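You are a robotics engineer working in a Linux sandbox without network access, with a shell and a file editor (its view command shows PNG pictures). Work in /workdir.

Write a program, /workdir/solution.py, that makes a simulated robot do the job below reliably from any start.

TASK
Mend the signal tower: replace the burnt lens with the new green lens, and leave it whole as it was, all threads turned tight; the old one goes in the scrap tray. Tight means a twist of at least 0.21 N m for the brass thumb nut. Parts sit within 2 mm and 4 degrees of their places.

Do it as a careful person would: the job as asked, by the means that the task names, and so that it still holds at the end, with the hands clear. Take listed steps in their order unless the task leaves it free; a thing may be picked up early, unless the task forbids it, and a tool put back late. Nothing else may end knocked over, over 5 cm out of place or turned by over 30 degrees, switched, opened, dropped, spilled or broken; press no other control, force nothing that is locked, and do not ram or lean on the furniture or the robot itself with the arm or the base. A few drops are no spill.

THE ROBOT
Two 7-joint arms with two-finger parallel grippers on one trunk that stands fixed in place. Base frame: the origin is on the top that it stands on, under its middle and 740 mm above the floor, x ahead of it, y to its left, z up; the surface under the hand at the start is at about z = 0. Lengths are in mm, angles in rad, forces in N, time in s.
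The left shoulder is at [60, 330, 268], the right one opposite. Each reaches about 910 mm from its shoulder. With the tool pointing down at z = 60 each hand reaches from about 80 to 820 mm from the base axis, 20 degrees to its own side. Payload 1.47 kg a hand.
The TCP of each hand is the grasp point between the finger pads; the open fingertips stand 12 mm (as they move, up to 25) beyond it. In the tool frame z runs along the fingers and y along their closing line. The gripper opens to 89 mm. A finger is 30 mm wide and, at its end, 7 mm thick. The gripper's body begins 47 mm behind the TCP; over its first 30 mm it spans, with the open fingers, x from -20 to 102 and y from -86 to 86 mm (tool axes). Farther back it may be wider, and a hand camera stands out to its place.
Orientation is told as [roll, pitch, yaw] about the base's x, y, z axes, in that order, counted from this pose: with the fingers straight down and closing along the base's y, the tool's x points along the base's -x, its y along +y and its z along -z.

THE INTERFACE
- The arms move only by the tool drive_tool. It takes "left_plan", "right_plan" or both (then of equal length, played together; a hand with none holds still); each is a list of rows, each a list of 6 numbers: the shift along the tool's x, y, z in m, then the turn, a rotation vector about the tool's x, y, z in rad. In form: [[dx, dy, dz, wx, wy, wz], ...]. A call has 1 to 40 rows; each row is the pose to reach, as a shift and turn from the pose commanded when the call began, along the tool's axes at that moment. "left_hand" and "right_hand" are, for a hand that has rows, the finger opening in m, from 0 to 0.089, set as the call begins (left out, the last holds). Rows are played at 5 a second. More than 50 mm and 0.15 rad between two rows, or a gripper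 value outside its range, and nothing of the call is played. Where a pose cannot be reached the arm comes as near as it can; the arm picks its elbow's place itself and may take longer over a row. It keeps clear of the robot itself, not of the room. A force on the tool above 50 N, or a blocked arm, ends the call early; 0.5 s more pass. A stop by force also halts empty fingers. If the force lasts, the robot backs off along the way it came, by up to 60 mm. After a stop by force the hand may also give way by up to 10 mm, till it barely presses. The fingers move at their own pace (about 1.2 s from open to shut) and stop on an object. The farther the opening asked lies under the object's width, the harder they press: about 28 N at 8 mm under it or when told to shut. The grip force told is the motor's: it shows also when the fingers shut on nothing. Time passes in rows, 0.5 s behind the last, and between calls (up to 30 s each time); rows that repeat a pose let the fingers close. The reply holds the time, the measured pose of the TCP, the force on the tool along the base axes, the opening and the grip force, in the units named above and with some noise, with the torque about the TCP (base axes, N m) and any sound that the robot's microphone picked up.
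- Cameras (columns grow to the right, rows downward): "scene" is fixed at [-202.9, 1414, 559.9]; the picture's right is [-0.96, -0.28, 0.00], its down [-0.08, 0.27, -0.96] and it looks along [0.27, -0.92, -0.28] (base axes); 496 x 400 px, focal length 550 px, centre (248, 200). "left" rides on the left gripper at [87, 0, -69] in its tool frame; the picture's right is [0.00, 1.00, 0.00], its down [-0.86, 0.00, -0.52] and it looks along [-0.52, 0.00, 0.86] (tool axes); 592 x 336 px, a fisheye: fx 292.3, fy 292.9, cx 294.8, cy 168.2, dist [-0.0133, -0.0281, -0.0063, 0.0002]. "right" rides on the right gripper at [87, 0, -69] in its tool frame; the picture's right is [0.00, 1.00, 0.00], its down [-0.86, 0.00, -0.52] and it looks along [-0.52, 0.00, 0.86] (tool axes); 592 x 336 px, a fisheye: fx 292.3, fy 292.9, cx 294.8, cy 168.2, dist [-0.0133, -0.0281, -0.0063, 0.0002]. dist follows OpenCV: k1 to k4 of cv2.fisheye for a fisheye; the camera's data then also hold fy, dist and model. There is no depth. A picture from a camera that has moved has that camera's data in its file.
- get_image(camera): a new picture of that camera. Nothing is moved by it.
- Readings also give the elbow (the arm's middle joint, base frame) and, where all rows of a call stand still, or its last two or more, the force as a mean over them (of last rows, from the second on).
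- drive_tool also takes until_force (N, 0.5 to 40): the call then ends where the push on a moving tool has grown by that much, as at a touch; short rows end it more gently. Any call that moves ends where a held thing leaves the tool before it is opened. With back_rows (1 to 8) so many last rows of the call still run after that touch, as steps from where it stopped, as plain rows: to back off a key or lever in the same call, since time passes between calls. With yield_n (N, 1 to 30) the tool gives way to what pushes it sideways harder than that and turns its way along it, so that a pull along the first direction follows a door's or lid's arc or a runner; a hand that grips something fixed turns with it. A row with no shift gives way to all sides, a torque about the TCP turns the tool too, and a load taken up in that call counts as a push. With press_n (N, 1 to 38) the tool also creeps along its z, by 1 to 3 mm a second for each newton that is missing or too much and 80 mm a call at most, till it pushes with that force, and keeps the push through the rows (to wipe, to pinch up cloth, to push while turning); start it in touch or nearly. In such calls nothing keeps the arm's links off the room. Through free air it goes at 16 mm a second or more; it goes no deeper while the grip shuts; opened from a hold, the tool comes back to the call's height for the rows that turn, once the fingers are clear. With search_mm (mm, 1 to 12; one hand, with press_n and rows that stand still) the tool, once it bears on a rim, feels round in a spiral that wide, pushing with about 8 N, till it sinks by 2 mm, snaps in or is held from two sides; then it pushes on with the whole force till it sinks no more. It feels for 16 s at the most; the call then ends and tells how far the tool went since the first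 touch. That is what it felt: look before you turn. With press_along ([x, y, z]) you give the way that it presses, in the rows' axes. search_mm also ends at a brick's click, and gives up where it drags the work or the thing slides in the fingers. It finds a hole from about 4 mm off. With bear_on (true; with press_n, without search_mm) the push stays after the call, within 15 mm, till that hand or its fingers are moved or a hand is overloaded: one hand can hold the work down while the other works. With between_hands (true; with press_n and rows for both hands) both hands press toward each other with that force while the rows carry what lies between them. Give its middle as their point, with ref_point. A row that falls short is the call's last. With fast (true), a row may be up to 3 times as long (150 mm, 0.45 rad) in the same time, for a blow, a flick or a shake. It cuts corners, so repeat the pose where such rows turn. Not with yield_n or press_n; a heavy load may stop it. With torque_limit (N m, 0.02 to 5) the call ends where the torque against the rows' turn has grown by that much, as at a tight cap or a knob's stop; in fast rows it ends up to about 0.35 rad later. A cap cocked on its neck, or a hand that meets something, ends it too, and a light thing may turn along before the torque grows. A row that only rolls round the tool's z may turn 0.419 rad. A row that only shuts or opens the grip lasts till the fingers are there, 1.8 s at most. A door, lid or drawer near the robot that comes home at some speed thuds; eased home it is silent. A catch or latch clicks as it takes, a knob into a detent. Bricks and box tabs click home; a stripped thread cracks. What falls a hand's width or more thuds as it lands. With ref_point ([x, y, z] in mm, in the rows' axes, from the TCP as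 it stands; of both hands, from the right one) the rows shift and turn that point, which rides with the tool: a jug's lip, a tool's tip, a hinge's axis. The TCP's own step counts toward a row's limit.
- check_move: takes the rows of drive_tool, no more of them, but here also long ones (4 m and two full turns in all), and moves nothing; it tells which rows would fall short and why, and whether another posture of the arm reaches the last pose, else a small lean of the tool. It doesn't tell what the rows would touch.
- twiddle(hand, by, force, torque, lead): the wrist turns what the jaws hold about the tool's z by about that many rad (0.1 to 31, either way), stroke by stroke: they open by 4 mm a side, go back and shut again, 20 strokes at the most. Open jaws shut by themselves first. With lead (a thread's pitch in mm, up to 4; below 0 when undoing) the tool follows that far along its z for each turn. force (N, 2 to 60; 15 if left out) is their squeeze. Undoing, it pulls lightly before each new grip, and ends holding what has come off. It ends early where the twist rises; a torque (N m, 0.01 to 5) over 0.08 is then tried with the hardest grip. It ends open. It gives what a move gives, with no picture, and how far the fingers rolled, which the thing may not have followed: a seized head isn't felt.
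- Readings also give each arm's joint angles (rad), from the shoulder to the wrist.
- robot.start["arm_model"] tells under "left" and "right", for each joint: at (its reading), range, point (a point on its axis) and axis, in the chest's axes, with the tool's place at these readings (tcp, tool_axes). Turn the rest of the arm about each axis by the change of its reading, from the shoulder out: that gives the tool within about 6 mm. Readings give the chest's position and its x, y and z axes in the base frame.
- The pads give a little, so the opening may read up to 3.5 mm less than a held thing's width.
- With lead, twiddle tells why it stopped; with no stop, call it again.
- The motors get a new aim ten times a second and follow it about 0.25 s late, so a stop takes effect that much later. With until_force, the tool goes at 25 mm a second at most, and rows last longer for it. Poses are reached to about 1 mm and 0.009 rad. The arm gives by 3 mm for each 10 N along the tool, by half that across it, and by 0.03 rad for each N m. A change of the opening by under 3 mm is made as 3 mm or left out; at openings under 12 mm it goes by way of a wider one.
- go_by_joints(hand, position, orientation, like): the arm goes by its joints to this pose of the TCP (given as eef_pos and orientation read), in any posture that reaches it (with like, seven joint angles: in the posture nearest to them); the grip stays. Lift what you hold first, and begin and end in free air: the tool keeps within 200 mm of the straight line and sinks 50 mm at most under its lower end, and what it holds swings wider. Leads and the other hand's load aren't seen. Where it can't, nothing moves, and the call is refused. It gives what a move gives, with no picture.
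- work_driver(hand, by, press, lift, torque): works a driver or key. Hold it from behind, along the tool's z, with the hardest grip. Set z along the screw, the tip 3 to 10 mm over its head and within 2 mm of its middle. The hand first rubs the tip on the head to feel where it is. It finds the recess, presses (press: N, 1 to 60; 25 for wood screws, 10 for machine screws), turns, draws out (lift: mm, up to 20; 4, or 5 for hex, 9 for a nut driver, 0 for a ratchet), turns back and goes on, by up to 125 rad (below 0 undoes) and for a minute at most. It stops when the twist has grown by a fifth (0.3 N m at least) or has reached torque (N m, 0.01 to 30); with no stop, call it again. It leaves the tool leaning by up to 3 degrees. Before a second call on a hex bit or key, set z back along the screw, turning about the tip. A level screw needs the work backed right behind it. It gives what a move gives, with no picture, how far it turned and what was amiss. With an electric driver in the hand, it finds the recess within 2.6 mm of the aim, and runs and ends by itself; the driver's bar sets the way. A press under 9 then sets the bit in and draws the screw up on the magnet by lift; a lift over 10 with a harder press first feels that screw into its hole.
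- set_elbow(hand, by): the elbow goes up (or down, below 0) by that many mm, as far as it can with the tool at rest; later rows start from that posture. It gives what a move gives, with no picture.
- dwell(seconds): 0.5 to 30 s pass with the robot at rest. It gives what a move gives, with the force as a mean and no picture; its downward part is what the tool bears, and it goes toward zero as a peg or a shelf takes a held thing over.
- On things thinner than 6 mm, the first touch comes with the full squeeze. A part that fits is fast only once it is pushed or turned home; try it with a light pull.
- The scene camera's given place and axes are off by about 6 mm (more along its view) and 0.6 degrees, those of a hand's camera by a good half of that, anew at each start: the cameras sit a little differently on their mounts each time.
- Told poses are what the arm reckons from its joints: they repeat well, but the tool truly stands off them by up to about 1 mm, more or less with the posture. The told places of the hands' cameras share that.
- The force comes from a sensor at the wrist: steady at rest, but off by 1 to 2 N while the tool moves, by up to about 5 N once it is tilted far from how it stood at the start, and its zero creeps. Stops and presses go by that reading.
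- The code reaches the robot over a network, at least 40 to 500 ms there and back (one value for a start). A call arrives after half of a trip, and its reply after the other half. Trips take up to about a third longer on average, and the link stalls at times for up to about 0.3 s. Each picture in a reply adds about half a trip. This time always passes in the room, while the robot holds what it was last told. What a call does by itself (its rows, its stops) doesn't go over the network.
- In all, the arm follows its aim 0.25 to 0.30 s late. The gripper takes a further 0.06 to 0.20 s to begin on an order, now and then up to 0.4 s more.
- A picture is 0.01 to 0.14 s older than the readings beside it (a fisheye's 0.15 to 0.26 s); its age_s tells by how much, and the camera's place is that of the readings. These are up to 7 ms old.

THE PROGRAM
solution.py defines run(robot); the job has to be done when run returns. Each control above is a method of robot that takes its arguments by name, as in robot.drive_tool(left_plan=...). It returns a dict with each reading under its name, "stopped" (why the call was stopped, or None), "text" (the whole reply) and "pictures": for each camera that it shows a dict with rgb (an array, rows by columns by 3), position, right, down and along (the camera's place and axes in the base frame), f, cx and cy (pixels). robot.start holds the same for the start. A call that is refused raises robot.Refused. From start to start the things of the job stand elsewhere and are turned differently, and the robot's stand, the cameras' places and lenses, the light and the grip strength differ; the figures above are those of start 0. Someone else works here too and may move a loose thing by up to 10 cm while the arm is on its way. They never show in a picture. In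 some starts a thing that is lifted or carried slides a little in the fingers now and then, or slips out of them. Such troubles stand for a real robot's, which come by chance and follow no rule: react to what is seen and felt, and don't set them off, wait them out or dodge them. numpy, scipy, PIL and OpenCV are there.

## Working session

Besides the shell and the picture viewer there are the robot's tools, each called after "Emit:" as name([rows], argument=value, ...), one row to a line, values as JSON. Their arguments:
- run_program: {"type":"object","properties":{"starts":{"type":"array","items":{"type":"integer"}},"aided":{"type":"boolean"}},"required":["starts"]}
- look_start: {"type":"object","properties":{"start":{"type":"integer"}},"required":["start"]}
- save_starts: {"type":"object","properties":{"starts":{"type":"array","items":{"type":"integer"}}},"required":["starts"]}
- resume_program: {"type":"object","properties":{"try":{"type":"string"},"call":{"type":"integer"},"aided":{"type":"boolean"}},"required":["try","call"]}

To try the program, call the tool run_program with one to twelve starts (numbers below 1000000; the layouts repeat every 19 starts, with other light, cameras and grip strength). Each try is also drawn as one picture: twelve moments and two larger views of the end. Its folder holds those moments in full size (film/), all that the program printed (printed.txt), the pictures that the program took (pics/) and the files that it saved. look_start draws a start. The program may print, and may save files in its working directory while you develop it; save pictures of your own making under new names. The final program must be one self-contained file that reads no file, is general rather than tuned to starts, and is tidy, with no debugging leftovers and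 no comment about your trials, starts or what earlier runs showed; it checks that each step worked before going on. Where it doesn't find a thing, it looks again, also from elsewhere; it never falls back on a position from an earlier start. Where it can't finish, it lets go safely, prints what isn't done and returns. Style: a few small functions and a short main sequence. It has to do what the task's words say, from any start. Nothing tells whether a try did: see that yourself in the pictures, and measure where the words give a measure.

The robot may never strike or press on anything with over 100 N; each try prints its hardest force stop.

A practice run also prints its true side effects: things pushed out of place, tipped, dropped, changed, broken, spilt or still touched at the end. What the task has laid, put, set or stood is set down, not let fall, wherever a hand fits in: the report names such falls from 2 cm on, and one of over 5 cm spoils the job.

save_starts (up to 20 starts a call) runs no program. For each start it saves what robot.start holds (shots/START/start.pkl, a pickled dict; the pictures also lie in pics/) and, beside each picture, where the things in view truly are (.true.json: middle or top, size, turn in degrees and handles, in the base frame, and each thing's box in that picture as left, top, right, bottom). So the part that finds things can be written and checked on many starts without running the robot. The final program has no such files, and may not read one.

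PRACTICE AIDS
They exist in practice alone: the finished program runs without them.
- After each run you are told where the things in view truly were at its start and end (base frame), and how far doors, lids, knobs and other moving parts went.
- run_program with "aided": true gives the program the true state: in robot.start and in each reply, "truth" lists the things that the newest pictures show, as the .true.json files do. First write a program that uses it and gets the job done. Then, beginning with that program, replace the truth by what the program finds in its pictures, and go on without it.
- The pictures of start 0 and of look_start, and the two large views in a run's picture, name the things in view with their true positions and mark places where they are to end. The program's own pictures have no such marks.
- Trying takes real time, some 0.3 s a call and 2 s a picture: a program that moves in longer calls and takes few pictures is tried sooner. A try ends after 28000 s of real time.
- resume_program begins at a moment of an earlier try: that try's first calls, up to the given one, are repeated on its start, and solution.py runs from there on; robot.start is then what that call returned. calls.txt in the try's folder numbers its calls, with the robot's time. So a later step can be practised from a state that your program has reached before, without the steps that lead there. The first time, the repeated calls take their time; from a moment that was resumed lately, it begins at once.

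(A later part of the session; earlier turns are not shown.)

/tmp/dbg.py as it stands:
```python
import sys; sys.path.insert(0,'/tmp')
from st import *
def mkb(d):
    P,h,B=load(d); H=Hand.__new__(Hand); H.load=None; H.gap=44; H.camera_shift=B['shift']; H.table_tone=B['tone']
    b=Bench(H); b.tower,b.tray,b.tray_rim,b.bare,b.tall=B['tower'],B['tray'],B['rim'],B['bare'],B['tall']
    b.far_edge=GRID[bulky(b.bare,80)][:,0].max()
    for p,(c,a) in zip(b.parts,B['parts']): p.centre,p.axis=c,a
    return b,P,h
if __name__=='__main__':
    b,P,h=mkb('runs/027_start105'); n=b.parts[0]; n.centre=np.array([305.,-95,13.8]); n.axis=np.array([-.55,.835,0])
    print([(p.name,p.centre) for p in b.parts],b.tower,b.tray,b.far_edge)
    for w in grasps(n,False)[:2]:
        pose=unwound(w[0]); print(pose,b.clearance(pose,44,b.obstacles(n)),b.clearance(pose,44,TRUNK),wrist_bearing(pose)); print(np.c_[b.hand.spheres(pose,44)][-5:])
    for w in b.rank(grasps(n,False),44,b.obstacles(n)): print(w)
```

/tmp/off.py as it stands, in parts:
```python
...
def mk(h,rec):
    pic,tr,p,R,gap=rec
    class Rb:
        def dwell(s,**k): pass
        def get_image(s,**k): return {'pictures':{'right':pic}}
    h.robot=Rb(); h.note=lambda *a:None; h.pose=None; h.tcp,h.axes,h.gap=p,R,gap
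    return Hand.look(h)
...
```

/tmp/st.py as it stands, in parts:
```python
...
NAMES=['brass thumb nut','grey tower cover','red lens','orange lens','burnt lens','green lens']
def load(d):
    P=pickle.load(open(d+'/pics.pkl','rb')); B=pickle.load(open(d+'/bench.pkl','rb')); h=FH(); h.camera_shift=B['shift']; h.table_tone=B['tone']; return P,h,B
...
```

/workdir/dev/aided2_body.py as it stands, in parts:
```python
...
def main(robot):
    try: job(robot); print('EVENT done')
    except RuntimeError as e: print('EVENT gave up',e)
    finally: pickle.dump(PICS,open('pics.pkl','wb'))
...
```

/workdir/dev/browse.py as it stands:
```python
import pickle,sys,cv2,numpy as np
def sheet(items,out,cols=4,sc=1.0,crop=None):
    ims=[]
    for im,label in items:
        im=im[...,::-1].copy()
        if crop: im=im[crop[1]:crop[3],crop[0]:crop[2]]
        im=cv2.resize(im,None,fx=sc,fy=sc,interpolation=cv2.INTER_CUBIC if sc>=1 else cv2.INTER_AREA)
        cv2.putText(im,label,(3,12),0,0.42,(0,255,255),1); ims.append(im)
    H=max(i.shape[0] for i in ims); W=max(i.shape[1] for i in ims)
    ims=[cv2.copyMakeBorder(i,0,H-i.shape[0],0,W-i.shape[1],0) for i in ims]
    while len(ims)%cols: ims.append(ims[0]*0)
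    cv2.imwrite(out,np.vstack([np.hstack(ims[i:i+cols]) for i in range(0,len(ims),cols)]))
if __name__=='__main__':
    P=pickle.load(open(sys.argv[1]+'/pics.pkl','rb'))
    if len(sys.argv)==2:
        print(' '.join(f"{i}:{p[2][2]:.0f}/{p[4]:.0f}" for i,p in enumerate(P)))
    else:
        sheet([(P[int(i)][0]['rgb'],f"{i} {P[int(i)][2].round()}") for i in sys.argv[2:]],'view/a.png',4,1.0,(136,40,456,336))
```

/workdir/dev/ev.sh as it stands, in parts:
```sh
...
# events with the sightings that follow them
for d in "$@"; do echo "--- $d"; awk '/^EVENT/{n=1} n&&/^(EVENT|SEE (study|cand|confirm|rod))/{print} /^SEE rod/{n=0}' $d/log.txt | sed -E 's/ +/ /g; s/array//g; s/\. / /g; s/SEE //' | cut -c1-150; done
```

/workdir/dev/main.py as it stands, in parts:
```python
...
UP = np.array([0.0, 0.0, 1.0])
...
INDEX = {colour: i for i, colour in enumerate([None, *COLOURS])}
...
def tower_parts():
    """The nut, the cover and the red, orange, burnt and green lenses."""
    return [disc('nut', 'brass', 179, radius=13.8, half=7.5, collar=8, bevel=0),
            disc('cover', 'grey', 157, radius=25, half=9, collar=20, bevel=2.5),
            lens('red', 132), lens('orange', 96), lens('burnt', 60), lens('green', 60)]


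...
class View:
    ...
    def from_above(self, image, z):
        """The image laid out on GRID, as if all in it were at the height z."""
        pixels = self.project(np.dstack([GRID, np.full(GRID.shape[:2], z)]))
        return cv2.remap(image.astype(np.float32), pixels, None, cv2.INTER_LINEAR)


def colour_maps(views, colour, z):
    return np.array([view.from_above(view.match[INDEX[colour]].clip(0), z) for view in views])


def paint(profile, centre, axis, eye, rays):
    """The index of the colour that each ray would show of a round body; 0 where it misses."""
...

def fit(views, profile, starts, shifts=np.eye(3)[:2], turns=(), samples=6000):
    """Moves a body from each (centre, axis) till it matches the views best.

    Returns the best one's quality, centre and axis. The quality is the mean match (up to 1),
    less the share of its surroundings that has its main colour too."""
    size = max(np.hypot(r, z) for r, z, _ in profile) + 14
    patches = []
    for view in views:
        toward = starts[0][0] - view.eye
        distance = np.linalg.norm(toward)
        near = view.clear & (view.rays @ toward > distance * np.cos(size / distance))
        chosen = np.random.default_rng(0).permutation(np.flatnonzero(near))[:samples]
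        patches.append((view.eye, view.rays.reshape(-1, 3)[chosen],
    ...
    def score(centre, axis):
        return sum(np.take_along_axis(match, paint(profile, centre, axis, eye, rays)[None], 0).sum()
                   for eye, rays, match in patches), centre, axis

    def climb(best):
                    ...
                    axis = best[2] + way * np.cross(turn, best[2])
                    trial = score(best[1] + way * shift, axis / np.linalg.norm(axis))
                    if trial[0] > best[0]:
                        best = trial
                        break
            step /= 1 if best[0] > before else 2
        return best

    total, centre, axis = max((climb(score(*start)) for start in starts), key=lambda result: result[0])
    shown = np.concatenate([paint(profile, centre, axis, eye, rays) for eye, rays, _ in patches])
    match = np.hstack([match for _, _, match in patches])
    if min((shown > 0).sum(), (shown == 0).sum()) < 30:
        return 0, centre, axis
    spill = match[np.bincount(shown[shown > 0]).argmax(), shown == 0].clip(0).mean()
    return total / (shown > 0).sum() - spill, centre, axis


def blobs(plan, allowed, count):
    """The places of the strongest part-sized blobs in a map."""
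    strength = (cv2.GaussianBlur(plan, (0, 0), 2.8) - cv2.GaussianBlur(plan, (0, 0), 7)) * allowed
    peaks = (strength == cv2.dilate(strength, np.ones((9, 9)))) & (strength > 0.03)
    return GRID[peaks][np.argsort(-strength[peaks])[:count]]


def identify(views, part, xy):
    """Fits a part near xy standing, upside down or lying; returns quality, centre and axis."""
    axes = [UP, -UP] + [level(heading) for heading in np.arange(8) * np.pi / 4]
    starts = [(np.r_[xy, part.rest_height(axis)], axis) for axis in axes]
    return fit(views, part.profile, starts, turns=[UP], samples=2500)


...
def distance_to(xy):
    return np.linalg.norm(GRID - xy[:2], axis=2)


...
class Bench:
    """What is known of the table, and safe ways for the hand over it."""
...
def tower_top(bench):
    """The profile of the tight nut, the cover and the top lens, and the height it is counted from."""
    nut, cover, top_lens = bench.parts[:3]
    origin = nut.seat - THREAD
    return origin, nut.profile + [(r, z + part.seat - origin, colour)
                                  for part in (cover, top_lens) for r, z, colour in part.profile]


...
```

```bash
cd /workdir; python3 - <<'EOF'
s=open('dev/main.py').read()
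old=s[s.index("    total, centre, axis = max((climb"):s.index("def blobs(")]
new='''    total, centre, axis = max((climb(score(*start)) for start in starts), key=lambda result: result[0])
    shown = np.concatenate([paint(profile, centre, axis, eye, rays) for eye, rays, _ in patches])
    own = next(INDEX[colour] for _, _, colour in profile if colour not in ('black', 'hole'))
    match = np.concatenate([match[own] for _, _, match in patches])
    if (shown == own).sum() < 20 or not 0.07 < (shown > 0).mean() < 1:
        return 0, centre, axis
    quality = min(total / (shown > 0).sum(), match[shown == own].mean())
    return quality - match[shown == 0].clip(0).mean(), centre, axis


'''
s=s.replace(old,new)
s=s.replace("less the share of its surroundings that has its main colour too.","less the share of its surroundings that has its own colour too.")
open('dev/main.py','w').write(s)
EOF
cat > /tmp/bm2.py <<'EOF'
import sys; sys.path.insert(0,'/tmp')
from st import *
import re,collections
S=collections.defaultdict(list)
for d in sorted(glob.glob(sys.argv[1])):
    P,h,B=load(d); parts=tower_parts(); b=Bench(h); b.tower=B['tower']; last=None
    L=open(d+'/log.txt').read().split('\n')
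    for l in L:
        m=re.match(r'#\d+ pic (\d+)',l)
        if m: last=int(m[1])
        if l.startswith('SEE cal'):
            H,pr=tower_top(b)
            for i in range(last-5,last+1):
                v=mk(h,P[i]); S['cal'].append(fit([v],pr,[(np.r_[b.tower,H],UP)],np.eye(3),samples=12000)[0])
            V=[mk(h,P[i]) for i in range(4)]
            F=[fit(V,pr,[(np.r_[xy,H],UP)]) for xy in blobs(colour_maps(V,'brass',H).mean(0),1,4)]
            for q,c,a in F: S['tower' if np.linalg.norm(c[:2]-b.tower)<10 else 'tower false'].append(q)
        m=re.match(r'SEE rod (\w+)',l)
        if m:
            k=['nut','cover','red','orange','burnt','green'].index(m[1]); v=mk(h,P[last]); t=P[last][1].get(NAMES[k])
            if t is None or t['centre'][2]<45: continue
            q,c,a=fit([v],parts[k].profile,[(np.r_[b.tower,parts[k].seat],UP)],[UP]); S['rod '+m[1]].append(q); S['dz '+m[1]].append(c[2]-t['centre'][2])
            j={1:0,2:1,3:2,4:3,5:3}.get(k)
            if j is not None:
                q,c,a=fit([v],parts[j].profile,[(np.r_[b.tower,parts[j].seat],UP)],[UP])
                S['absent '+parts[j].name].append(q if c[2]-parts[j].seat>-15 else -9)
for k in sorted(S): print(k,len(S[k]),np.percentile(S[k],[0,10,50,90,100]))
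EOF
(python3 /tmp/bm.py 'runs/02[47]_*' | grep -vE " 0 \[") & python3 /tmp/bm2.py 'runs/02[034]_*'; wait
```

```text
024_start89 23 brass thumb nut 180 [305. 179.   8.] q 0.89 [ 0.32  1.77 -0.5 ] [ 0.  0. -1.] [0.0, 0.0]
027_start105 21 brass thumb nut 180 [241. 176.   8.] q 0.88 [ 1.19 -0.53 -0.5 ] [ 0.  0. -1.] [0.0, 0.0]
027_start105 22 brass thumb nut 180 [241. 176.   8.] q 0.84 [ 0.16  0.2  -0.5 ] [ 0.  0. -1.] [0.0, -0.85]
027_start105 23 brass thumb nut 180 [241. 176.   8.] q 0.48 [ 0.76 -0.16 -0.5 ] [ 0.  0. -1.] [0.0, 0.0]
027_start105 24 brass thumb nut 90 [304. -96.  14.] q 0.74 [ 1.26  0.35 -0.2 ] [-0.61  0.79  0.  ] [0.0, 0.0]
027_start105 25 brass thumb nut 90 [304. -96.  14.] q 0.93 [ 1.3   0.63 -0.2 ] [-0.57  0.82  0.  ] [0.0, 0.0]
027_start105 26 brass thumb nut 90 [311. -91.  14.] q 0.89 [ 1.35  0.2  -0.2 ] [-0.57  0.82  0.  ] [0.0, 0.0]
027_start105 27 brass thumb nut 90 [311. -91.  14.] q 0.93 [ 1.    0.12 -0.2 ] [-0.54  0.84  0.  ] [0.0, 0.0]
027_start106 35 orange lens 90 [271. 178.  25.] q 0.58 [ 0.52 -1.5   0.  ] [0.03 1.   0.  ] [0.0, 0.0, 0.0]
027_start106 36 orange lens 90 [271. 178.  25.] q 0.71 [ 0.54 -0.51  0.  ] [0.12 0.99 0.  ] [0.0, 0.0, 0.0]
027_start107 27 orange lens 90 [339.  45.  25.] q 0.63 [-1.4   0.12  0.  ] [0.83 0.55 0.  ] [0.0, 0.0, 0.0]
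027_start107 28 orange lens 90 [339.  45.  25.] q 0.39 [ 1.74 -0.74  0.  ] [0.86 0.51 0.  ] [0.0, 0.0, -0.76]
027_start95 22 brass thumb nut 90 [232. -48.  14.] q 0.63 [ 0.8   0.43 -0.2 ] [0.92 0.4  0.  ] [0.0, 0.0]
027_start95 23 brass thumb nut 90 [232. -48.  14.] q 0.63 [-0.4  -0.34 -0.2 ] [0.91 0.41 0.  ] [0.0, 0.0]
027_start95 24 brass thumb nut 90 [232. -48.  14.] q 0.85 [ 0.46 -0.15 -0.2 ] [0.94 0.34 0.  ] [0.0, 0.0]
027_start95 25 brass thumb nut 90 [367.  37.  14.] q 0.89 [-0.55  0.38 -0.2 ] [0.82 0.58 0.  ] [0.0, 0.0]
027_start96 64 burnt lens 90 [226. -33.  25.] q 0.32 [-0.14 -1.48  0.  ] [0.39 0.92 0.  ] [0.0, 0.0, 0.0]
027_start96 65 burnt lens 90 [226. -33.  25.] q 0.41 [ 1.04 -2.2   0.  ] [0.34 0.94 0.  ] [0.0, 0.0, 0.0]
brass thumb nut 0 14 q min 0.88 med 0.92 err max 2.0 false max 0.00
brass thumb nut 1 8 q min 0.63 med 0.87 err max 1.4 false max 0.00
brass thumb nut 2 4 q min 0.48 med 0.86 err max 1.8 false max 0.00
grey tower cover 0 14 q min 0.84 med 0.91 err max 1.9 false max 0.00
red lens 0 13 q min 0.49 med 0.82 err max 2.0 false max 0.00
orange lens 0 12 q min 0.13 med 0.41 err max 2.2 false max 0.00
orange lens 1 4 q min 0.39 med 0.61 err max 1.9 false max 0.00
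burnt lens 0 10 q min -0.02 med 0.17 err max 3.0 false max 0.61
burnt lens 1 2 q min 0.32 med 0.37 err max 2.4 false max 0.00
green lens 0 18 q min 0.81 med 0.89 err max 1.8 false max 0.95Traceback (most recent call last):
  File "/tmp/bm2.py", line 6, in <module>
    P,h,B=load(d); parts=tower_parts(); b=Bench(h); b.tower=B['tower']; last=None
          ~~~~^^^
  File "/tmp/st.py", line 7, in load
    P=pickle.load(open(d+'/pics.pkl','rb')); B=pickle.load(open(d+'/bench.pkl','rb')); h=FH(); h.camera_shift=B['shift']; h.table_tone=B['tone']; return P,h,B
                                                           ~~~~^^^^^^^^^^^^^^^^^^^^^
FileNotFoundError: [Errno 2] No such file or directory: 'runs/020_start45/bench.pkl'
```

```bash
cd /workdir; python3 - <<'EOF'
s=open('dev/main.py').read()
old=s[s.index("    total, centre, axis = max((climb"):s.index("def blobs(")]
new='''    _, centre, axis = max((climb(score(*start)) for start in starts), key=lambda result: result[0])
    shown = np.concatenate([paint(profile, centre, axis, eye, rays) for eye, rays, _ in patches])
    return quality_of(shown, np.hstack([match for _, _, match in patches]), profile), centre, axis


def quality_of(shown, match, profile):
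    """How well a body's main colours match (up to 1), less the share of its own colour around it."""
    area = np.count_nonzero(shown)
    if not max(40, 0.07 * len(shown)) < area < len(shown):
        return 0
    own = next(INDEX[colour] for _, _, colour in profile if colour not in ('black', 'hole'))
    main = [i for i in range(1, len(INDEX)) if np.sum(shown == i) > (0 if i == own else 0.25 * area)]
    return np.mean([match[i, shown == i].mean() for i in main] or 0) - match[own, shown == 0].clip(0).mean()


'''
s=s.replace(old,new)
s=s.replace('''    Returns the best one's quality, centre and axis. The quality is the mean match (up to 1),
    less the share of its surroundings that has its own colour too."""''','''    Returns the best one's quality, centre and axis."""''')
open('dev/main.py','w').write(s)
EOF
(python3 /tmp/bm.py 'runs/02[47]_*' | grep -E " 90 \[|med") & python3 /tmp/bm2.py 'runs/02[347]_*'; wait
```

```text
027_start105 24 brass thumb nut 90 [304. -96.  14.] q 0.75 [ 1.26  0.35 -0.2 ] [-0.61  0.79  0.  ] [0.0, 0.0]
027_start105 25 brass thumb nut 90 [304. -96.  14.] q 0.93 [ 1.3   0.63 -0.2 ] [-0.57  0.82  0.  ] [0.0, 0.0]
027_start105 26 brass thumb nut 90 [311. -91.  14.] q 0.89 [ 1.35  0.2  -0.2 ] [-0.57  0.82  0.  ] [0.0, 0.0]
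027_start105 27 brass thumb nut 90 [311. -91.  14.] q 0.93 [ 1.    0.12 -0.2 ] [-0.54  0.84  0.  ] [0.0, 0.0]
027_start106 35 orange lens 90 [271. 178.  25.] q 0.69 [ 0.52 -1.5   0.  ] [0.03 1.   0.  ] [0.0, 0.0, 0.0]
027_start106 36 orange lens 90 [271. 178.  25.] q 0.84 [ 0.54 -0.51  0.  ] [0.12 0.99 0.  ] [0.0, 0.0, 0.0]
027_start107 27 orange lens 90 [339.  45.  25.] q 0.78 [-1.4   0.12  0.  ] [0.83 0.55 0.  ] [0.0, 0.0, 0.0]
027_start107 28 orange lens 90 [339.  45.  25.] q 0.48 [ 1.74 -0.74  0.  ] [0.86 0.51 0.  ] [0.0, 0.0, -0.76]
027_start95 22 brass thumb nut 90 [232. -48.  14.] q 0.63 [ 0.8   0.43 -0.2 ] [0.92 0.4  0.  ] [0.0, 0.0]
027_start95 23 brass thumb nut 90 [232. -48.  14.] q 0.63 [-0.4  -0.34 -0.2 ] [0.91 0.41 0.  ] [0.0, 0.0]
027_start95 24 brass thumb nut 90 [232. -48.  14.] q 0.85 [ 0.46 -0.15 -0.2 ] [0.94 0.34 0.  ] [0.0, 0.0]
027_start95 25 brass thumb nut 90 [367.  37.  14.] q 0.89 [-0.55  0.38 -0.2 ] [0.82 0.58 0.  ] [0.0, 0.0]
027_start96 64 burnt lens 90 [226. -33.  25.] q 0.38 [-0.14 -1.48  0.  ] [0.39 0.92 0.  ] [0.0, 0.0, 0.0]
027_start96 65 burnt lens 90 [226. -33.  25.] q 0.52 [ 1.04 -2.2   0.  ] [0.34 0.94 0.  ] [0.0, 0.0, 0.0]
brass thumb nut 0 14 q min 0.89 med 0.93 err max 2.0 false max 0.00
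brass thumb nut 1 8 q min 0.63 med 0.87 err max 1.4 false max 0.00
brass thumb nut 2 4 q min 0.48 med 0.87 err max 1.8 false max 0.64
grey tower cover 0 14 q min 0.84 med 0.91 err max 1.9 false max 0.00
red lens 0 13 q min 0.67 med 0.83 err max 2.0 false max -0.35
orange lens 0 12 q min 0.47 med 0.63 err max 2.2 false max 0.09
orange lens 1 4 q min 0.48 med 0.73 err max 1.9 false max 0.00
burnt lens 0 10 q min 0.47 med 0.55 err max 3.0 false max 0.61
burnt lens 1 2 q min 0.38 med 0.45 err max 2.4 false max 0.00
green lens 0 18 q min 0.81 med 0.89 err max 1.8 false max 0.95
absent cover 23 [-9.   -9.   -9.   -9.   -0.74]
absent nut 23 [-9. -9. -9. -9. -9.]
absent orange lens 22 [-9. -9. -9. -9. -9.]
absent red lens 23 [-9. -9. -9. -9. -9.]
cal 180 [0.58 0.78 0.82 0.86 0.89]
dz burnt 12 [-1.    0.4   2.25  3.34  4.  ]
dz cover 23 [-0.62 -0.1   0.5   1.35  1.38]
dz green 10 [0.5  0.61 2.12 2.8  3.25]
dz nut 62 [-4.75 -2.96  0.44  1.    1.5 ]
dz orange 23 [-1.88  0.38  1.5   2.6   2.88]
dz red 23 [-0.5   1.02  2.62  3.48  3.88]
rod burnt 12 [0.3  0.32 0.42 0.49 0.52]
rod cover 23 [0.77 0.81 0.92 0.95 0.96]
rod green 10 [0.58 0.6  0.62 0.66 0.7 ]
rod nut 62 [0.72 0.8  0.88 0.92 0.93]
rod orange 23 [0.31 0.37 0.45 0.51 0.64]
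rod red 23 [0.46 0.52 0.62 0.66 0.68]
tower 30 [0.5  0.6  0.65 0.69 0.69]
```

```bash
cd /workdir; python3 - <<'EOF'
s=open('dev/main.py').read()
old=s[s.index("def fit(views"):s.index("def blobs(")]
new='''def patches_round(views, profile, centre, samples):
    """For each view, its eye and the rays and matches of some pixels on and around a body."""
    size = max(np.hypot(r, z) for r, z, _ in profile) + 14
    patches = []
    for view in views:
        toward = centre - view.eye
        distance = np.linalg.norm(toward)
        near = view.clear & (view.rays @ toward > distance * np.cos(size / distance))
        chosen = np.random.default_rng(0).permutation(np.flatnonzero(near))[:samples]
        patches.append((view.eye, view.rays.reshape(-1, 3)[chosen],
                        view.match.reshape(len(INDEX), -1)[:, chosen]))
    return patches


def quality_of(views, profile, centre, axis):
    """How well a body's main colours match (up to 1), less the share of its own colour around it."""
    patches = patches_round(views, profile, centre, 6000)
    shown = np.concatenate([paint(profile, centre, axis, eye, rays) for eye, rays, _ in patches])
    match, area = np.hstack([match for _, _, match in patches]), np.count_nonzero(shown)
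    own = next(INDEX[colour] for _, _, colour in profile if colour not in ('black', 'hole'))
    if np.sum(shown == own) < 20 or area == len(shown):
        return 0
    main = [i for i in range(1, len(INDEX)) if i == own or np.sum(shown == i) > area / 4]
    return np.mean([match[i, shown == i].mean() for i in main]) - match[own, shown == 0].clip(0).mean()


def fit(views, profile, starts, shifts=np.eye(3)[:2], turns=(), samples=6000):
    """Moves a body from each (centre, axis) till it matches the views best.

    Returns the best one's quality, centre and axis."""
    patches = patches_round(views, profile, starts[0][0], samples)

    def score(centre, axis):
        return sum(np.take_along_axis(match, paint(profile, centre, axis, eye, rays)[None], 0).sum()
                   for eye, rays, match in patches), centre, axis

    def climb(best):
        step = 4.0
        while step > 0.1:
            before = best[0]
            for shift, turn in [(s, 0 * UP) for s in shifts] + [(0 * UP, t / 25) for t in turns]:
                for way in (step, -step):
                    axis = best[2] + way * np.cross(turn, best[2])
                    trial = score(best[1] + way * shift, axis / np.linalg.norm(axis))
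                    if trial[0] > best[0]:
                        best = trial
                        break
            step /= 1 if best[0] > before else 2
        return best

    _, centre, axis = max((climb(score(*start)) for start in starts), key=lambda result: result[0])
    return quality_of(views, profile, centre, axis), centre, axis


'''
s=s.replace(old,new)
open('dev/main.py','w').write(s)
EOF
cat > /tmp/bm3.py <<'EOF'
# far views: candidates for every part that lies on the table, against the truth
import sys; sys.path.insert(0,'/tmp')
from dbg import *
import re
for d in sorted(glob.glob(sys.argv[1])):
    b,P,h=mkb(d); L=open(d+'/log.txt').read().split('\n'); last=0; n=0; seen=set()
    for l in L:
        m=re.match(r'#\d+ pic (\d+)',l)
        if m: last=int(m[1])
        if l.startswith('SEE tray'):
            V=[mk(h,P[i]) for i in range(last-3,last+1)]; K={}
            for i in range(last-3,last+1): K.update(P[i][1])
            for k,p in enumerate(b.parts):
                t=K.get(NAMES[k])
                if not t or t['centre'][2]>45 or (k,tuple(np.round(t['centre'],-1))) in seen: continue
                seen.add((k,tuple(np.round(t['centre'],-1))))
                for j,o in enumerate(b.parts): o.centre=None if j==k or NAMES[j] not in K else np.array(K[NAMES[j]]['centre'])
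                allowed = ~b.tall & (distance_to(b.tower) > 35) & (distance_to(0 * UP) > 55)
                for o in b.parts:
                    if o.centre is not None: allowed &= distance_to(o.centre) > 25
                F=[identify([v],p,xy) for v,plan in zip(V,colour_maps(V,p.colour,p.half)) for xy in blobs(plan,allowed,3)]
                T=[round(float(q),2) for q,c,a in F if np.linalg.norm(c[:2]-t['centre'][:2])<20]
                X=sorted([(round(float(q),2),c[:2].round().tolist()) for q,c,a in F if np.linalg.norm(c[:2]-t['centre'][:2])>=20 and q>0.2])[::-1]
                print(d[5:],p.name,t['tilt'],t['centre'][:2],T,X[:3])
EOF
(python3 /tmp/bm.py 'runs/02[47]_*' | grep -E "med") & python3 /tmp/bm3.py 'runs/027_*'; wait
```

```text
027_start103 green lens 0 [131.0, 72.0] [0.64, 0.68, 0.71, 0.65] []
027_start103 nut 0 [320.0, 161.0] [0.86, 0.87, 0.78] []
027_start103 cover 0 [246.0, 61.0] [0.83, 0.92, 0.9, 0.8] [(0.61, [184.0, 153.0]), (0.58, [194.0, 148.0]), (0.56, [192.0, 146.0])]
027_start103 red lens 90 [31.0, -1973.0] [] [(0.41, [199.0, -105.0]), (0.38, [192.0, -108.0]), (0.37, [166.0, -69.0])]
027_start105 green lens 0 [206.0, 24.0] [0.72, 0.65, 0.69, 0.73] []
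027_start105 nut 180 [241.0, 176.0] [0.9, 0.85, 0.79, 0.82] []
027_start106 green lens 0 [327.0, 186.0] [0.63, 0.67, 0.55] []
027_start106 nut 0 [290.0, 100.0] [0.75, 0.93, 0.81] []
027_start106 cover 0 [305.0, 25.0] [0.9, 0.88, 0.86] [(0.68, [197.0, 149.0]), (0.61, [204.0, 145.0]), (0.6, [-10.0, -41.0])]
027_start106 red lens 0 [380.0, 115.0] [0.6, 0.57] [(0.64, [164.0, -54.0]), (0.63, [214.0, -21.0]), (0.62, [259.0, -91.0])]
027_start106 orange lens 90 [271.0, 178.0] [0.47, 0.8, 0.46, 0.45] []
027_start106 burnt lens 0 [213.0, -72.0] [0.0, -0.01, 0.3] []
027_start107 green lens 0 [118.0, 66.0] [0.69, 0.73, 0.75, 0.73] []
027_start107 nut 0 [245.0, 70.0] [0.82, 0.95, 0.84, 0.84] []
027_start107 cover 0 [304.0, 114.0] [0.83, 0.92, 0.85] [(0.73, [197.0, 149.0]), (0.7, [194.0, 150.0]), (0.65, [5.0, -43.0])]
027_start107 red lens 0 [200.0, -5.0] [0.96, 0.69] [(0.77, [173.0, -121.0]), (0.43, [106.0, -123.0]), (0.36, [166.0, -129.0])]
027_start107 orange lens 90 [339.0, 45.0] [0.66, 0.79, 0.73] []
027_start95 green lens 0 [60.0, 106.0] [0.74, 0.65, 0.67, 0.63] []
027_start95 nut 90 [232.0, -48.0] [0.25, 0.51, 0.58, 0.34] []
027_start95 nut 90 [366.0, 39.0] [0.71, 0.66] [(0.32, [159.0, 171.0])]
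027_start96 green lens 0 [150.0, -129.0] [0.65, 0.74] []
027_start96 nut 0 [201.0, 10.0] [0.75, 0.95, 0.89, 0.8] []
027_start96 cover 0 [305.0, 118.0] [0.84, 0.91, 0.81] [(0.77, [153.0, 177.0]), (0.7, [198.0, 100.0]), (0.67, [193.0, 97.0])]
027_start96 cover 0 [290.0, 56.0] [0.86, 0.91, 0.89, 0.92] [(0.61, [191.0, 98.0]), (0.53, [-3.0, -41.0]), (0.52, [198.0, 102.0])]
027_start96 red lens 0 [335.0, 145.0] [0.59, 0.56] [(0.41, [269.0, -102.0]), (0.4, [307.0, -186.0]), (0.31, [310.0, -108.0])]
027_start96 orange lens 0 [379.0, 70.0] [0.49, 0.18] []
027_start96 burnt lens 90 [226.0, -33.0] [0.34, 0.63, 0.48, 0.33] []
027_start97 green lens 0 [297.0, 184.0] [0.73, 0.76, 0.99, 0.75] []
027_start97 nut 0 [513.0, -73.0] [0.85, 0.87, 0.88] []
brass thumb nut 0 14 q min 0.87 med 0.92 err max 2.0 false max 0.00
brass thumb nut 1 8 q min 0.60 med 0.84 err max 1.4 false max -0.60
brass thumb nut 2 4 q min 0.49 med 0.86 err max 1.8 false max 0.56
grey tower cover 0 14 q min 0.82 med 0.91 err max 1.9 false max -0.17
red lens 0 13 q min 0.66 med 0.81 err max 2.0 false max 0.00
orange lens 0 12 q min 0.47 med 0.65 err max 2.2 false max 0.06
orange lens 1 4 q min 0.51 med 0.71 err max 1.9 false max -0.14
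burnt lens 0 10 q min 0.45 med 0.54 err max 3.0 false max 0.56
burnt lens 1 2 q min 0.35 med 0.44 err max 2.4 false max -1.00
green lens 0 18 q min 0.81 med 0.88 err max 1.8 false max 0.75
```

```bash
cd /workdir; python3 - <<'EOF'
s=open('dev/main.py').read()
s=s.replace("""    return np.mean([match[i, shown == i].mean() for i in main]) - match[own, shown == 0].clip(0).mean()""",
"""    spill = match[own, shown == 0].clip(0).mean()
    return np.mean([match[i, shown == i].mean() for i in main]) - 4 * max(spill - 0.1, 0)""")
open('dev/main.py','w').write(s)
EOF
(python3 /tmp/bm.py 'runs/02[47]_*' | grep -E "med";python3 /tmp/bm3.py 'runs/027_*' | grep -E "cover|red|burnt") & python3 /tmp/bm2.py 'runs/02[47]_*' | grep -v dz; wait; grep -n "" runs/027_start97/log.txt | awk '/EVENT forced/{f=1} f' | cut -c1-220 | head -60
```

```text
absent cover 23 [-9.   -9.   -9.   -9.   -1.23]
absent nut 23 [-9. -9. -9. -9. -9.]
absent orange lens 22 [-9. -9. -9. -9. -9.]
absent red lens 23 [-9. -9. -9. -9. -9.]
cal 108 [0.6  0.76 0.81 0.86 0.92]
rod burnt 12 [0.29 0.32 0.43 0.47 0.53]
rod cover 23 [0.76 0.81 0.91 0.96 0.97]
rod green 10 [0.55 0.59 0.62 0.67 0.69]
rod nut 62 [0.71 0.78 0.88 0.92 0.93]
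rod orange 23 [0.27 0.37 0.46 0.52 0.65]
rod red 23 [0.41 0.5  0.62 0.66 0.71]
tower 18 [0.59 0.6  0.66 0.7  0.7 ]
brass thumb nut 0 14 q min 0.87 med 0.92 err max 2.0 false max 0.00
brass thumb nut 1 8 q min 0.60 med 0.84 err max 1.4 false max -0.59
brass thumb nut 2 4 q min 0.49 med 0.86 err max 1.8 false max 0.64
grey tower cover 0 14 q min 0.83 med 0.91 err max 1.9 false max -0.17
red lens 0 13 q min 0.66 med 0.81 err max 2.0 false max 0.00
orange lens 0 12 q min 0.47 med 0.65 err max 2.2 false max 0.09
orange lens 1 4 q min 0.51 med 0.71 err max 1.9 false max -0.14
burnt lens 0 10 q min 0.45 med 0.54 err max 3.0 false max 0.59
burnt lens 1 2 q min 0.36 med 0.45 err max 2.4 false max -1.00
green lens 0 18 q min 0.81 med 0.88 err max 1.8 false max 0.48
027_start103 cover 0 [246.0, 61.0] [0.83, 0.92, 0.9, 0.8] [(0.66, [194.0, 148.0]), (0.66, [192.0, 146.0]), (0.4, [184.0, 153.0])]
027_start103 red lens 90 [31.0, -1973.0] [] []
027_start106 cover 0 [305.0, 25.0] [0.91, 0.88, 0.86] [(0.43, [197.0, 149.0]), (0.26, [204.0, 145.0])]
027_start106 red lens 0 [380.0, 115.0] [0.6, 0.57] [(0.22, [164.0, -54.0])]
027_start106 burnt lens 0 [213.0, -72.0] [0.0, -0.01, 0.3] []
027_start107 cover 0 [304.0, 114.0] [0.83, 0.92, 0.85] [(0.81, [197.0, 149.0]), (0.75, [5.0, -43.0]), (0.6, [192.0, 149.0])]
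027_start107 red lens 0 [200.0, -5.0] [0.97, 0.69] [(0.81, [173.0, -121.0])]
027_start96 cover 0 [305.0, 118.0] [0.84, 0.91, 0.81] [(0.7, [153.0, 177.0]), (0.68, [150.0, 150.0]), (0.35, [198.0, 100.0])]
027_start96 cover 0 [290.0, 56.0] [0.86, 0.92, 0.89, 0.92] [(0.38, [198.0, 102.0]), (0.33, [191.0, 98.0]), (0.21, [14.0, 459.0])]
027_start96 red lens 0 [335.0, 145.0] [0.59, 0.56] []
027_start96 burnt lens 90 [226.0, -33.0] [0.34, 0.69, 0.49, 0.35] []
124:EVENT forced drop at [212.36 165.22 242.5   -0.76   0.  ]
125:EVENT set_aside nut dropped
126:#118 drive plan=1 hand=0.066 | [212.1 165.7 241.7] [ 0.    0.   -0.76] F [0.0, 0.0, 0.5] gap 66.5 q [ 0.6  0.2  0.8  1.8 -0.2  1.2 -1. ] t 349.8
127:== locate nut
128:== survey 
129:#120 drive plan=16 | [ 300.3 -149.8  400.1] [-0.    0.52 -1.2 ] F [0.3, 0.3, -0.1] gap 66.5 q [ 0.2 -0.6 -0.   2.2  0.5  1.6 -1.7] t 354.0
130:#122 pic 17
131:#124 drive plan=12 | [290.4 110.1 400.3] [ 0.    0.52 -1.2 ] F [0.2, -0.1, -0.1] gap 66.5 q [ 0.4 -0.2  0.4  1.9  0.6  1.2 -1.2] t 359.4
132:#126 pic 18
133:#128 drive plan=8 | [150.4  29.6 399.8] [ 0.    0.52 -0.6 ] F [0.1, -0.1, 0.1] gap 66.5 q [ 0.5 -0.5  0.3  2.   0.7  1.6 -1.7] t 363.7
134:#130 pic 19
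135:#132 drive plan=8 | [ 199.9 -130.3  400.6] [-0.    0.52 -0.31] F [0.2, -0.3, 0.0] gap 66.5 q [ 0.5 -0.5  0.   2.1  0.4  2.  -2.2] t 368.1
136:#134 pic 20
137:SEE tray None [170.47 -37.84] [169.0, -38.0, 18.0]
138:SEE cand nut [array([517., -76.])]
139:#136 drive plan=12 | [289.7 -79.9 300.2] [ 0.    0.52 -1.5 ] F [-0.3, -0.4, -0.3] gap 66.5 q [ 0.2 -0.7  0.2  2.6  0.7  1.2 -1.4] t 373.7
140:#137 go_by position=[290 -80 300] orientation=[ 0.    0.52 -1.5 ] | [289.9 -80.3 299.8] [ 0.    0.52 -1.5 ] F [-0.2, 0.2, 0.1] gap 66.5 q [-0.  -0.8  0.4  2.5  0.8  1.3 -1.5] t 374.9
141:#139 drive plan=22 | [510.1 -69.7 305. ] [-0.03  0.56  2.36] F [-24.3, 6.0, -4.0] gap 66.8 q [-1.2 -1.1  1.3  1.8  0.7  1.3  0.8] t 380.4
142:SEE study nut False None [0. 0. 1.] q -0.37 
143:#141 drive plan=24 | [217.6 156.9 316.7] [-0.04  0.54 -1.22] F [0.4, 0.1, -0.3] gap 66.5 q [-0.1 -0.3  1.1  2.1  0.9  1.1 -1.3] t 386.4
144:SEE cand nut []
145:#143 drive plan=11 | [331.1 260.8 399. ] [-0.01  0.51 -2.4 ] F [-0.2, 0.7, -0.4] gap 66.5 q [-1.  -0.8  1.6  1.4  0.8  1.2  0. ] t 389.6
146:#145 pic 21
147:SEE cand nut [array([512., -78.]), array([195., 198.])]
148:#147 drive plan=16 | [290.1 -80.3 299.9] [-0.    0.53 -1.5 ] F [-0.4, -0.1, -0.3] gap 66.5 q [ 0.  -0.8  0.4  2.5  0.8  1.3 -1.5] t 395.8
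149:#148 go_by position=[290 -80 300] orientation=[ 0.    0.52 -1.5 ] | [290.5 -80.  300. ] [-0.    0.52 -1.5 ] F [-0.2, -0.1, -0.4] gap 66.5 q [ 0.  -0.8  0.4  2.5  0.8  1.3 -1.5] t 396.8
150:#150 drive plan=13 | [501.2 -80.  307.4] [-0.01  0.53 -2.55] F [-3.1, -0.7, -0.4] gap 66.5 q [-0.6 -0.5  0.9  2.2  0.7  0.7 -0.6] t 400.7
151:     | stops so far: 1, the hardest at 50 N
152:     | stopped in row 13 (right hand): the force on the tool passed its limit at 50 N (the readings are from after the stop); the commanded pose is now the measured one
153:SEE study nut False None [0. 0. 1.] q 0.3 
154:#152 drive plan=20 | [194.9 198.4 216.1] [-0.   0.  -0.4] F [-0.2, 0.0, 0.3] gap 66.5 q [ 0.4  0.5  1.1  1.7 -0.5  1.2 -1.1] t 405.9
155:#154 pic 22
156:#156 drive plan=13 | [194.9 198.  216.4] [-0.01 -0.   -1.8 ] F [0.1, 0.2, 0.2] gap 66.5 q [ 0.6  0.4  0.9  1.7 -0.3  1.2  0.2] t 411.2
157:#157 drive plan=12 | [194.4 198.3 215.9] [ 0.   -0.    3.08] F [0.3, 0.4, -0.2] gap 66.5 q [ 0.8  0.3  0.6  1.7 -0.2  1.2  1.5] t 414.4
158:#159 pic 23
159:SEE study nut False None [0. 0. 1.] q -0.48 
160:#161 drive plan=13 | [163.8 180.3 304.7] [ 0.    0.25 -1.81] F [0.6, 0.0, -0.1] gap 66.5 q [ 0.6 -0.1  0.7  2.   0.   1.   0. ] t 420.1
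161:#162 drive plan=13 | [130.5 160.1 399.5] [-0.    0.52 -0.3 ] F [0.2, 0.1, 0.4] gap 66.5 q [ 0.7  0.1  0.5  1.6  0.5  1.6 -1.7] t 423.5
162:#164 pic 24
163:SEE cand nut []
164:EVENT locate nut the nut was not found
165:== withdraw 
166:#165 drive plan=1 hand=0.066 | [130.5 160.1 399.6] [-0.01  0.52 -0.31] F [0.2, 0.0, 0.3] gap 66.5 q [ 0.7  0.1  0.5  1.6  0.5  1.6 -1.6] t 426.3
167:#166 drive plan=1 | [129.8 160.8 399.9] [ 0.    0.52 -0.3 ] F [-0.3, -0.1, -0.2] gap 66.5 q [ 0.7  0.1  0.5  1.6  0.5  1.6 -1.7] t 427.2
```

```bash
cd /workdir; grep -n -B12 -A4 "REFUSED" runs/027_start103/log.txt | cut -c1-240 | head -60;  grep -n -B8 -A3 -E "EVENT pick" runs/027_start95/log.txt | cut -c1-240 | head -60
```

```text
181-SEE study red lens True [171.62 -66.    29.  ] [-0.52 -0.85  0.  ] q -0.01 err [ 140.62 1907.    744.  ] tilt 90
182-== pick red lens
183-#179 drive plan=16 | [289.4 -80.1 300.1] [ 0.    0.52 -1.5 ] F [0.0, 0.1, 0.3] gap 66.1 q [-1.3  1.3  2.3  2.5 -0.7  1.2 -0.2] t 480.0
184-#180 go_by position=[290 -80 300] orientation=[ 0.    0.52 -1.5 ] | [286.1 -40.1 272.3] [-1.23 -0.01 -1.88] F [-0.1, 0.0, -0.1] gap 66.1 q [-0.7  0.6  1.3  2.   0.4  1.7 -0.5] t 482.6
185-     | the right wrist leant on something, up to 32 N
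186-     | stops so far: 1
187-     | stopped (right hand): the arm was blocked; the commanded pose is now the measured one
188-EVENT pick red lens the arm cannot reach it
189-#181 drive plan=1 hand=0.066 | [286.  -40.2 272.4] [-1.23 -0.01 -1.88] F [-0.3, 0.1, -0.2] gap 66.1 q [-0.7  0.6  1.3  2.   0.4  1.7 -0.5] t 483.6
190-     | the right wrist leant on something, up to 12 N
191-== locate red lens
192-== survey 
193:#183 drive_tool REFUSED row 1 steps farther than a row can; nothing moved
194-== withdraw 
195-#184 drive plan=1 hand=0.066 | [286.  -40.2 272.4] [-1.23 -0.01 -1.88] F [0.0, -0.1, 0.0] gap 66.1 q [-0.7  0.6  1.3  2.   0.4  1.7 -0.5] t 485.2
196-     | the right wrist leant on something, up to 12 N
197:#185 drive_tool REFUSED row 1 steps farther than a row can; nothing moved
198-EVENT crash Traceback (most recent call last):
199-  File "solution.py", line 938, in run
200-    try: globals().get('probe',_run)(_Spy(robot))
201-         ~~~~~~~~~~~~~~~~~~~~~~~~~~~^^^^^^^^^^^^^
199-#191 drive plan=7 | [369.7  32.9 100.4] [ 0.01  0.6  -1.  ] F [-1.0, -0.5, 0.3] gap 33.6 q [-0.7  1.2  1.4  2.2 -0.8  0.8 -0.9] t 480.9
200-#192 drive plan=1 hand=0.031 | [369.9  32.7 100.1] [ 0.01  0.6  -1.  ] F [-1.0, -0.4, 0.1] gap 30.8 q [-0.7  1.2  1.4  2.2 -0.8  0.8 -0.9] t 482.2
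201-#193 drive plan=1 | [369.6  32.4  86. ] [-0.    0.6  -1.01] F [-0.7, -0.6, 0.1] gap 30.8 q [-0.7  1.2  1.4  2.2 -0.8  0.8 -1. ] t 483.0
202-#195 pic 28
203-SEE confirm nut [365.29  39.57  13.83] [0.84 0.54 0.  ] moved 0.1 q 0.89 err [-0.71  0.57 -0.17] tilt 90
204-#196 drive plan=1 | [369.9  32.1  86. ] [-0.01  0.6  -1.01] F [-1.0, -0.6, 0.0] gap 30.8 q [-0.7  1.2  1.4  2.2 -0.8  0.8 -1. ] t 485.0
205-#197 drive plan=12 until_force=6 | [370.2  33.3  29.5] [ 0.   0.6 -1. ] F [-0.9, -0.6, 0.6] gap 30.8 q [-0.6  1.2  1.3  2.2 -0.9  0.7 -1. ] t 488.3
206-     | stopped in row 12 (right hand): TOUCH; the commanded pose now lies on the row's line, as far along as the tool got
207:EVENT pick nut the fingers met something
208-#198 drive plan=1 hand=0.066 | [369.7  32.6  29.3] [ 0.01  0.6  -1.  ] F [-0.9, -0.1, 0.0] gap 65.5 q [-0.6  1.2  1.3  2.2 -0.9  0.7 -1. ] t 489.7
209-== locate nut
210-== survey 
--
224-#221 drive plan=12 | [368.1  41.7 130.4] [0.   0.   3.08] F [-0.4, 0.4, 0.3] gap 65.5 q [-0.2  0.4  1.2  2.1 -0.5  0.9  1.3] t 518.7
225-#223 pic 34
226-SEE study nut True [365.    39.88  13.8 ] [0.82 0.57 0.  ] q 0.78 err [-1.    0.88 -0.2 ] tilt 90
227-== pick nut
228-#225 drive plan=9 | [379.2  51.  140.1] [-0.01 -0.55 -2.54] F [0.0, -1.0, 0.4] gap 65.5 q [ 0.1  0.9  1.1  1.4 -0.5  1.7  0.6] t 523.0
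229-     | the right forearm leant on something, up to 55 N
230-     | stops so far: 1
231-     | stopped in row 9 (right hand): the arm was blocked; the commanded pose is now the measured one
232:EVENT pick nut stopped in row 9 (right hand): the arm was blocked; the commanded pose is now the measured one
233-#226 drive plan=1 hand=0.066 | [379.   51.  140.2] [-0.01 -0.55 -2.54] F [0.1, -1.4, 0.1] gap 65.5 q [ 0.1  0.9  1.1  1.4 -0.5  1.7  0.6] t 523.8
234-== locate nut
235-== survey 
```

```bash
cd /workdir; cat > /tmp/v.py <<'EOF'
import sys; sys.path.insert(0,'/tmp')
from dbg import *
b,P,h=mkb('runs/027_start97'); print(b.far_edge, {k:t['centre'] for k,t in P[17][1].items()})
im=np.zeros((*b.bare.shape,3),np.uint8); im[b.bare]=(200,180,130); im[b.tall]=(255,0,0)
v=mk(h,P[17]); top=v.from_above(P[17][0]['rgb'],0).astype(np.uint8)
sheet([(P[17][0]['rgb'],'17'),(P[21][0]['rgb'],'21'),(cv2.resize(im[::-1,::-1],(592,414),interpolation=0)[:336],'map'),(cv2.resize(top[::-1,::-1],(592,414))[:336],'top')],'view/a.png',2,1)
EOF
python3 /tmp/v.py; for d in runs/024_* runs/027_*; do echo $d $(grep -oE "q \[[^]]*\]" $d/log.txt | tr -d 'q[]' | awk '{if($2>m)m=$2; if($2<n)n=$2; if($3>k)k=$3; if($3<l)l=$3} END{print n,m,l,k}') $(grep -c leant $d/log.txt); done; ls runs/027_start97 runs/027_start97/film
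```

```text
555.0 {'green lens': [297.0, 184.0, 20.0], 'orange lens': [185.0, 200.0, 96.0], 'red lens': [185.0, 200.0, 132.0], 'grey tower cover': [185.0, 200.0, 157.0], 'brass thumb nut': [513.0, -73.0, 8.0], 'burnt lens': [185.0, 200.0, 60.0], 'scrap tray': [169.0, -38.0, 18.0], 'leaflet': [351.0, 520.0, 133.0]}
runs/024_start76 -1.1 1. 2.4 0
runs/024_start79 -1.4 0.3 -0.7 1.2 0
runs/024_start80 -1.7 0.5 -0.6 1. 0
runs/024_start81 -2. 0.3 -0.9 1.2 0
runs/024_start82 -1.5 0.4 -0.8 1.2 0
runs/024_start83 -1. 0.7 -1.3 1.3 0
runs/024_start89 -1.7 0.6 -0.6 1.4 0
runs/024_start90 -1.5 1.2 2.9 1
runs/024_start91 -1.7 0.6 -0.6 1.1 0
runs/024_start92 -1.5 0.5 -0.6 1.4 0
runs/024_start94 -0.8 1.2 2.7 0
runs/027_start103 -0.8 1.3 2.7 3
runs/027_start105 -1.2 0.8 -0.3 1.6 0
runs/027_start106 -1.2 1.3 -0.6 2.4 0
runs/027_start107 -0.8 1.2 2.7 0
runs/027_start95 -0.9 1.4 2.4 1
runs/027_start96 -1.7 0.8 -0.5 2.7 0
runs/027_start97 -1.1 1.2 2.4 0
runs/027_start97:
bench.pkl
calls.txt
film
film.png
log.txt
pics
pics.pkl
printed.txt
solution.py

runs/027_start97/film:
00_0s.png
01_17s.png
02_39s.png
03_55s.png
04_72s.png
05_91s.png
06_132s.png
07_186s.png
08_239s.png
09_293s.png
10_366s.png
11_427s.png
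```

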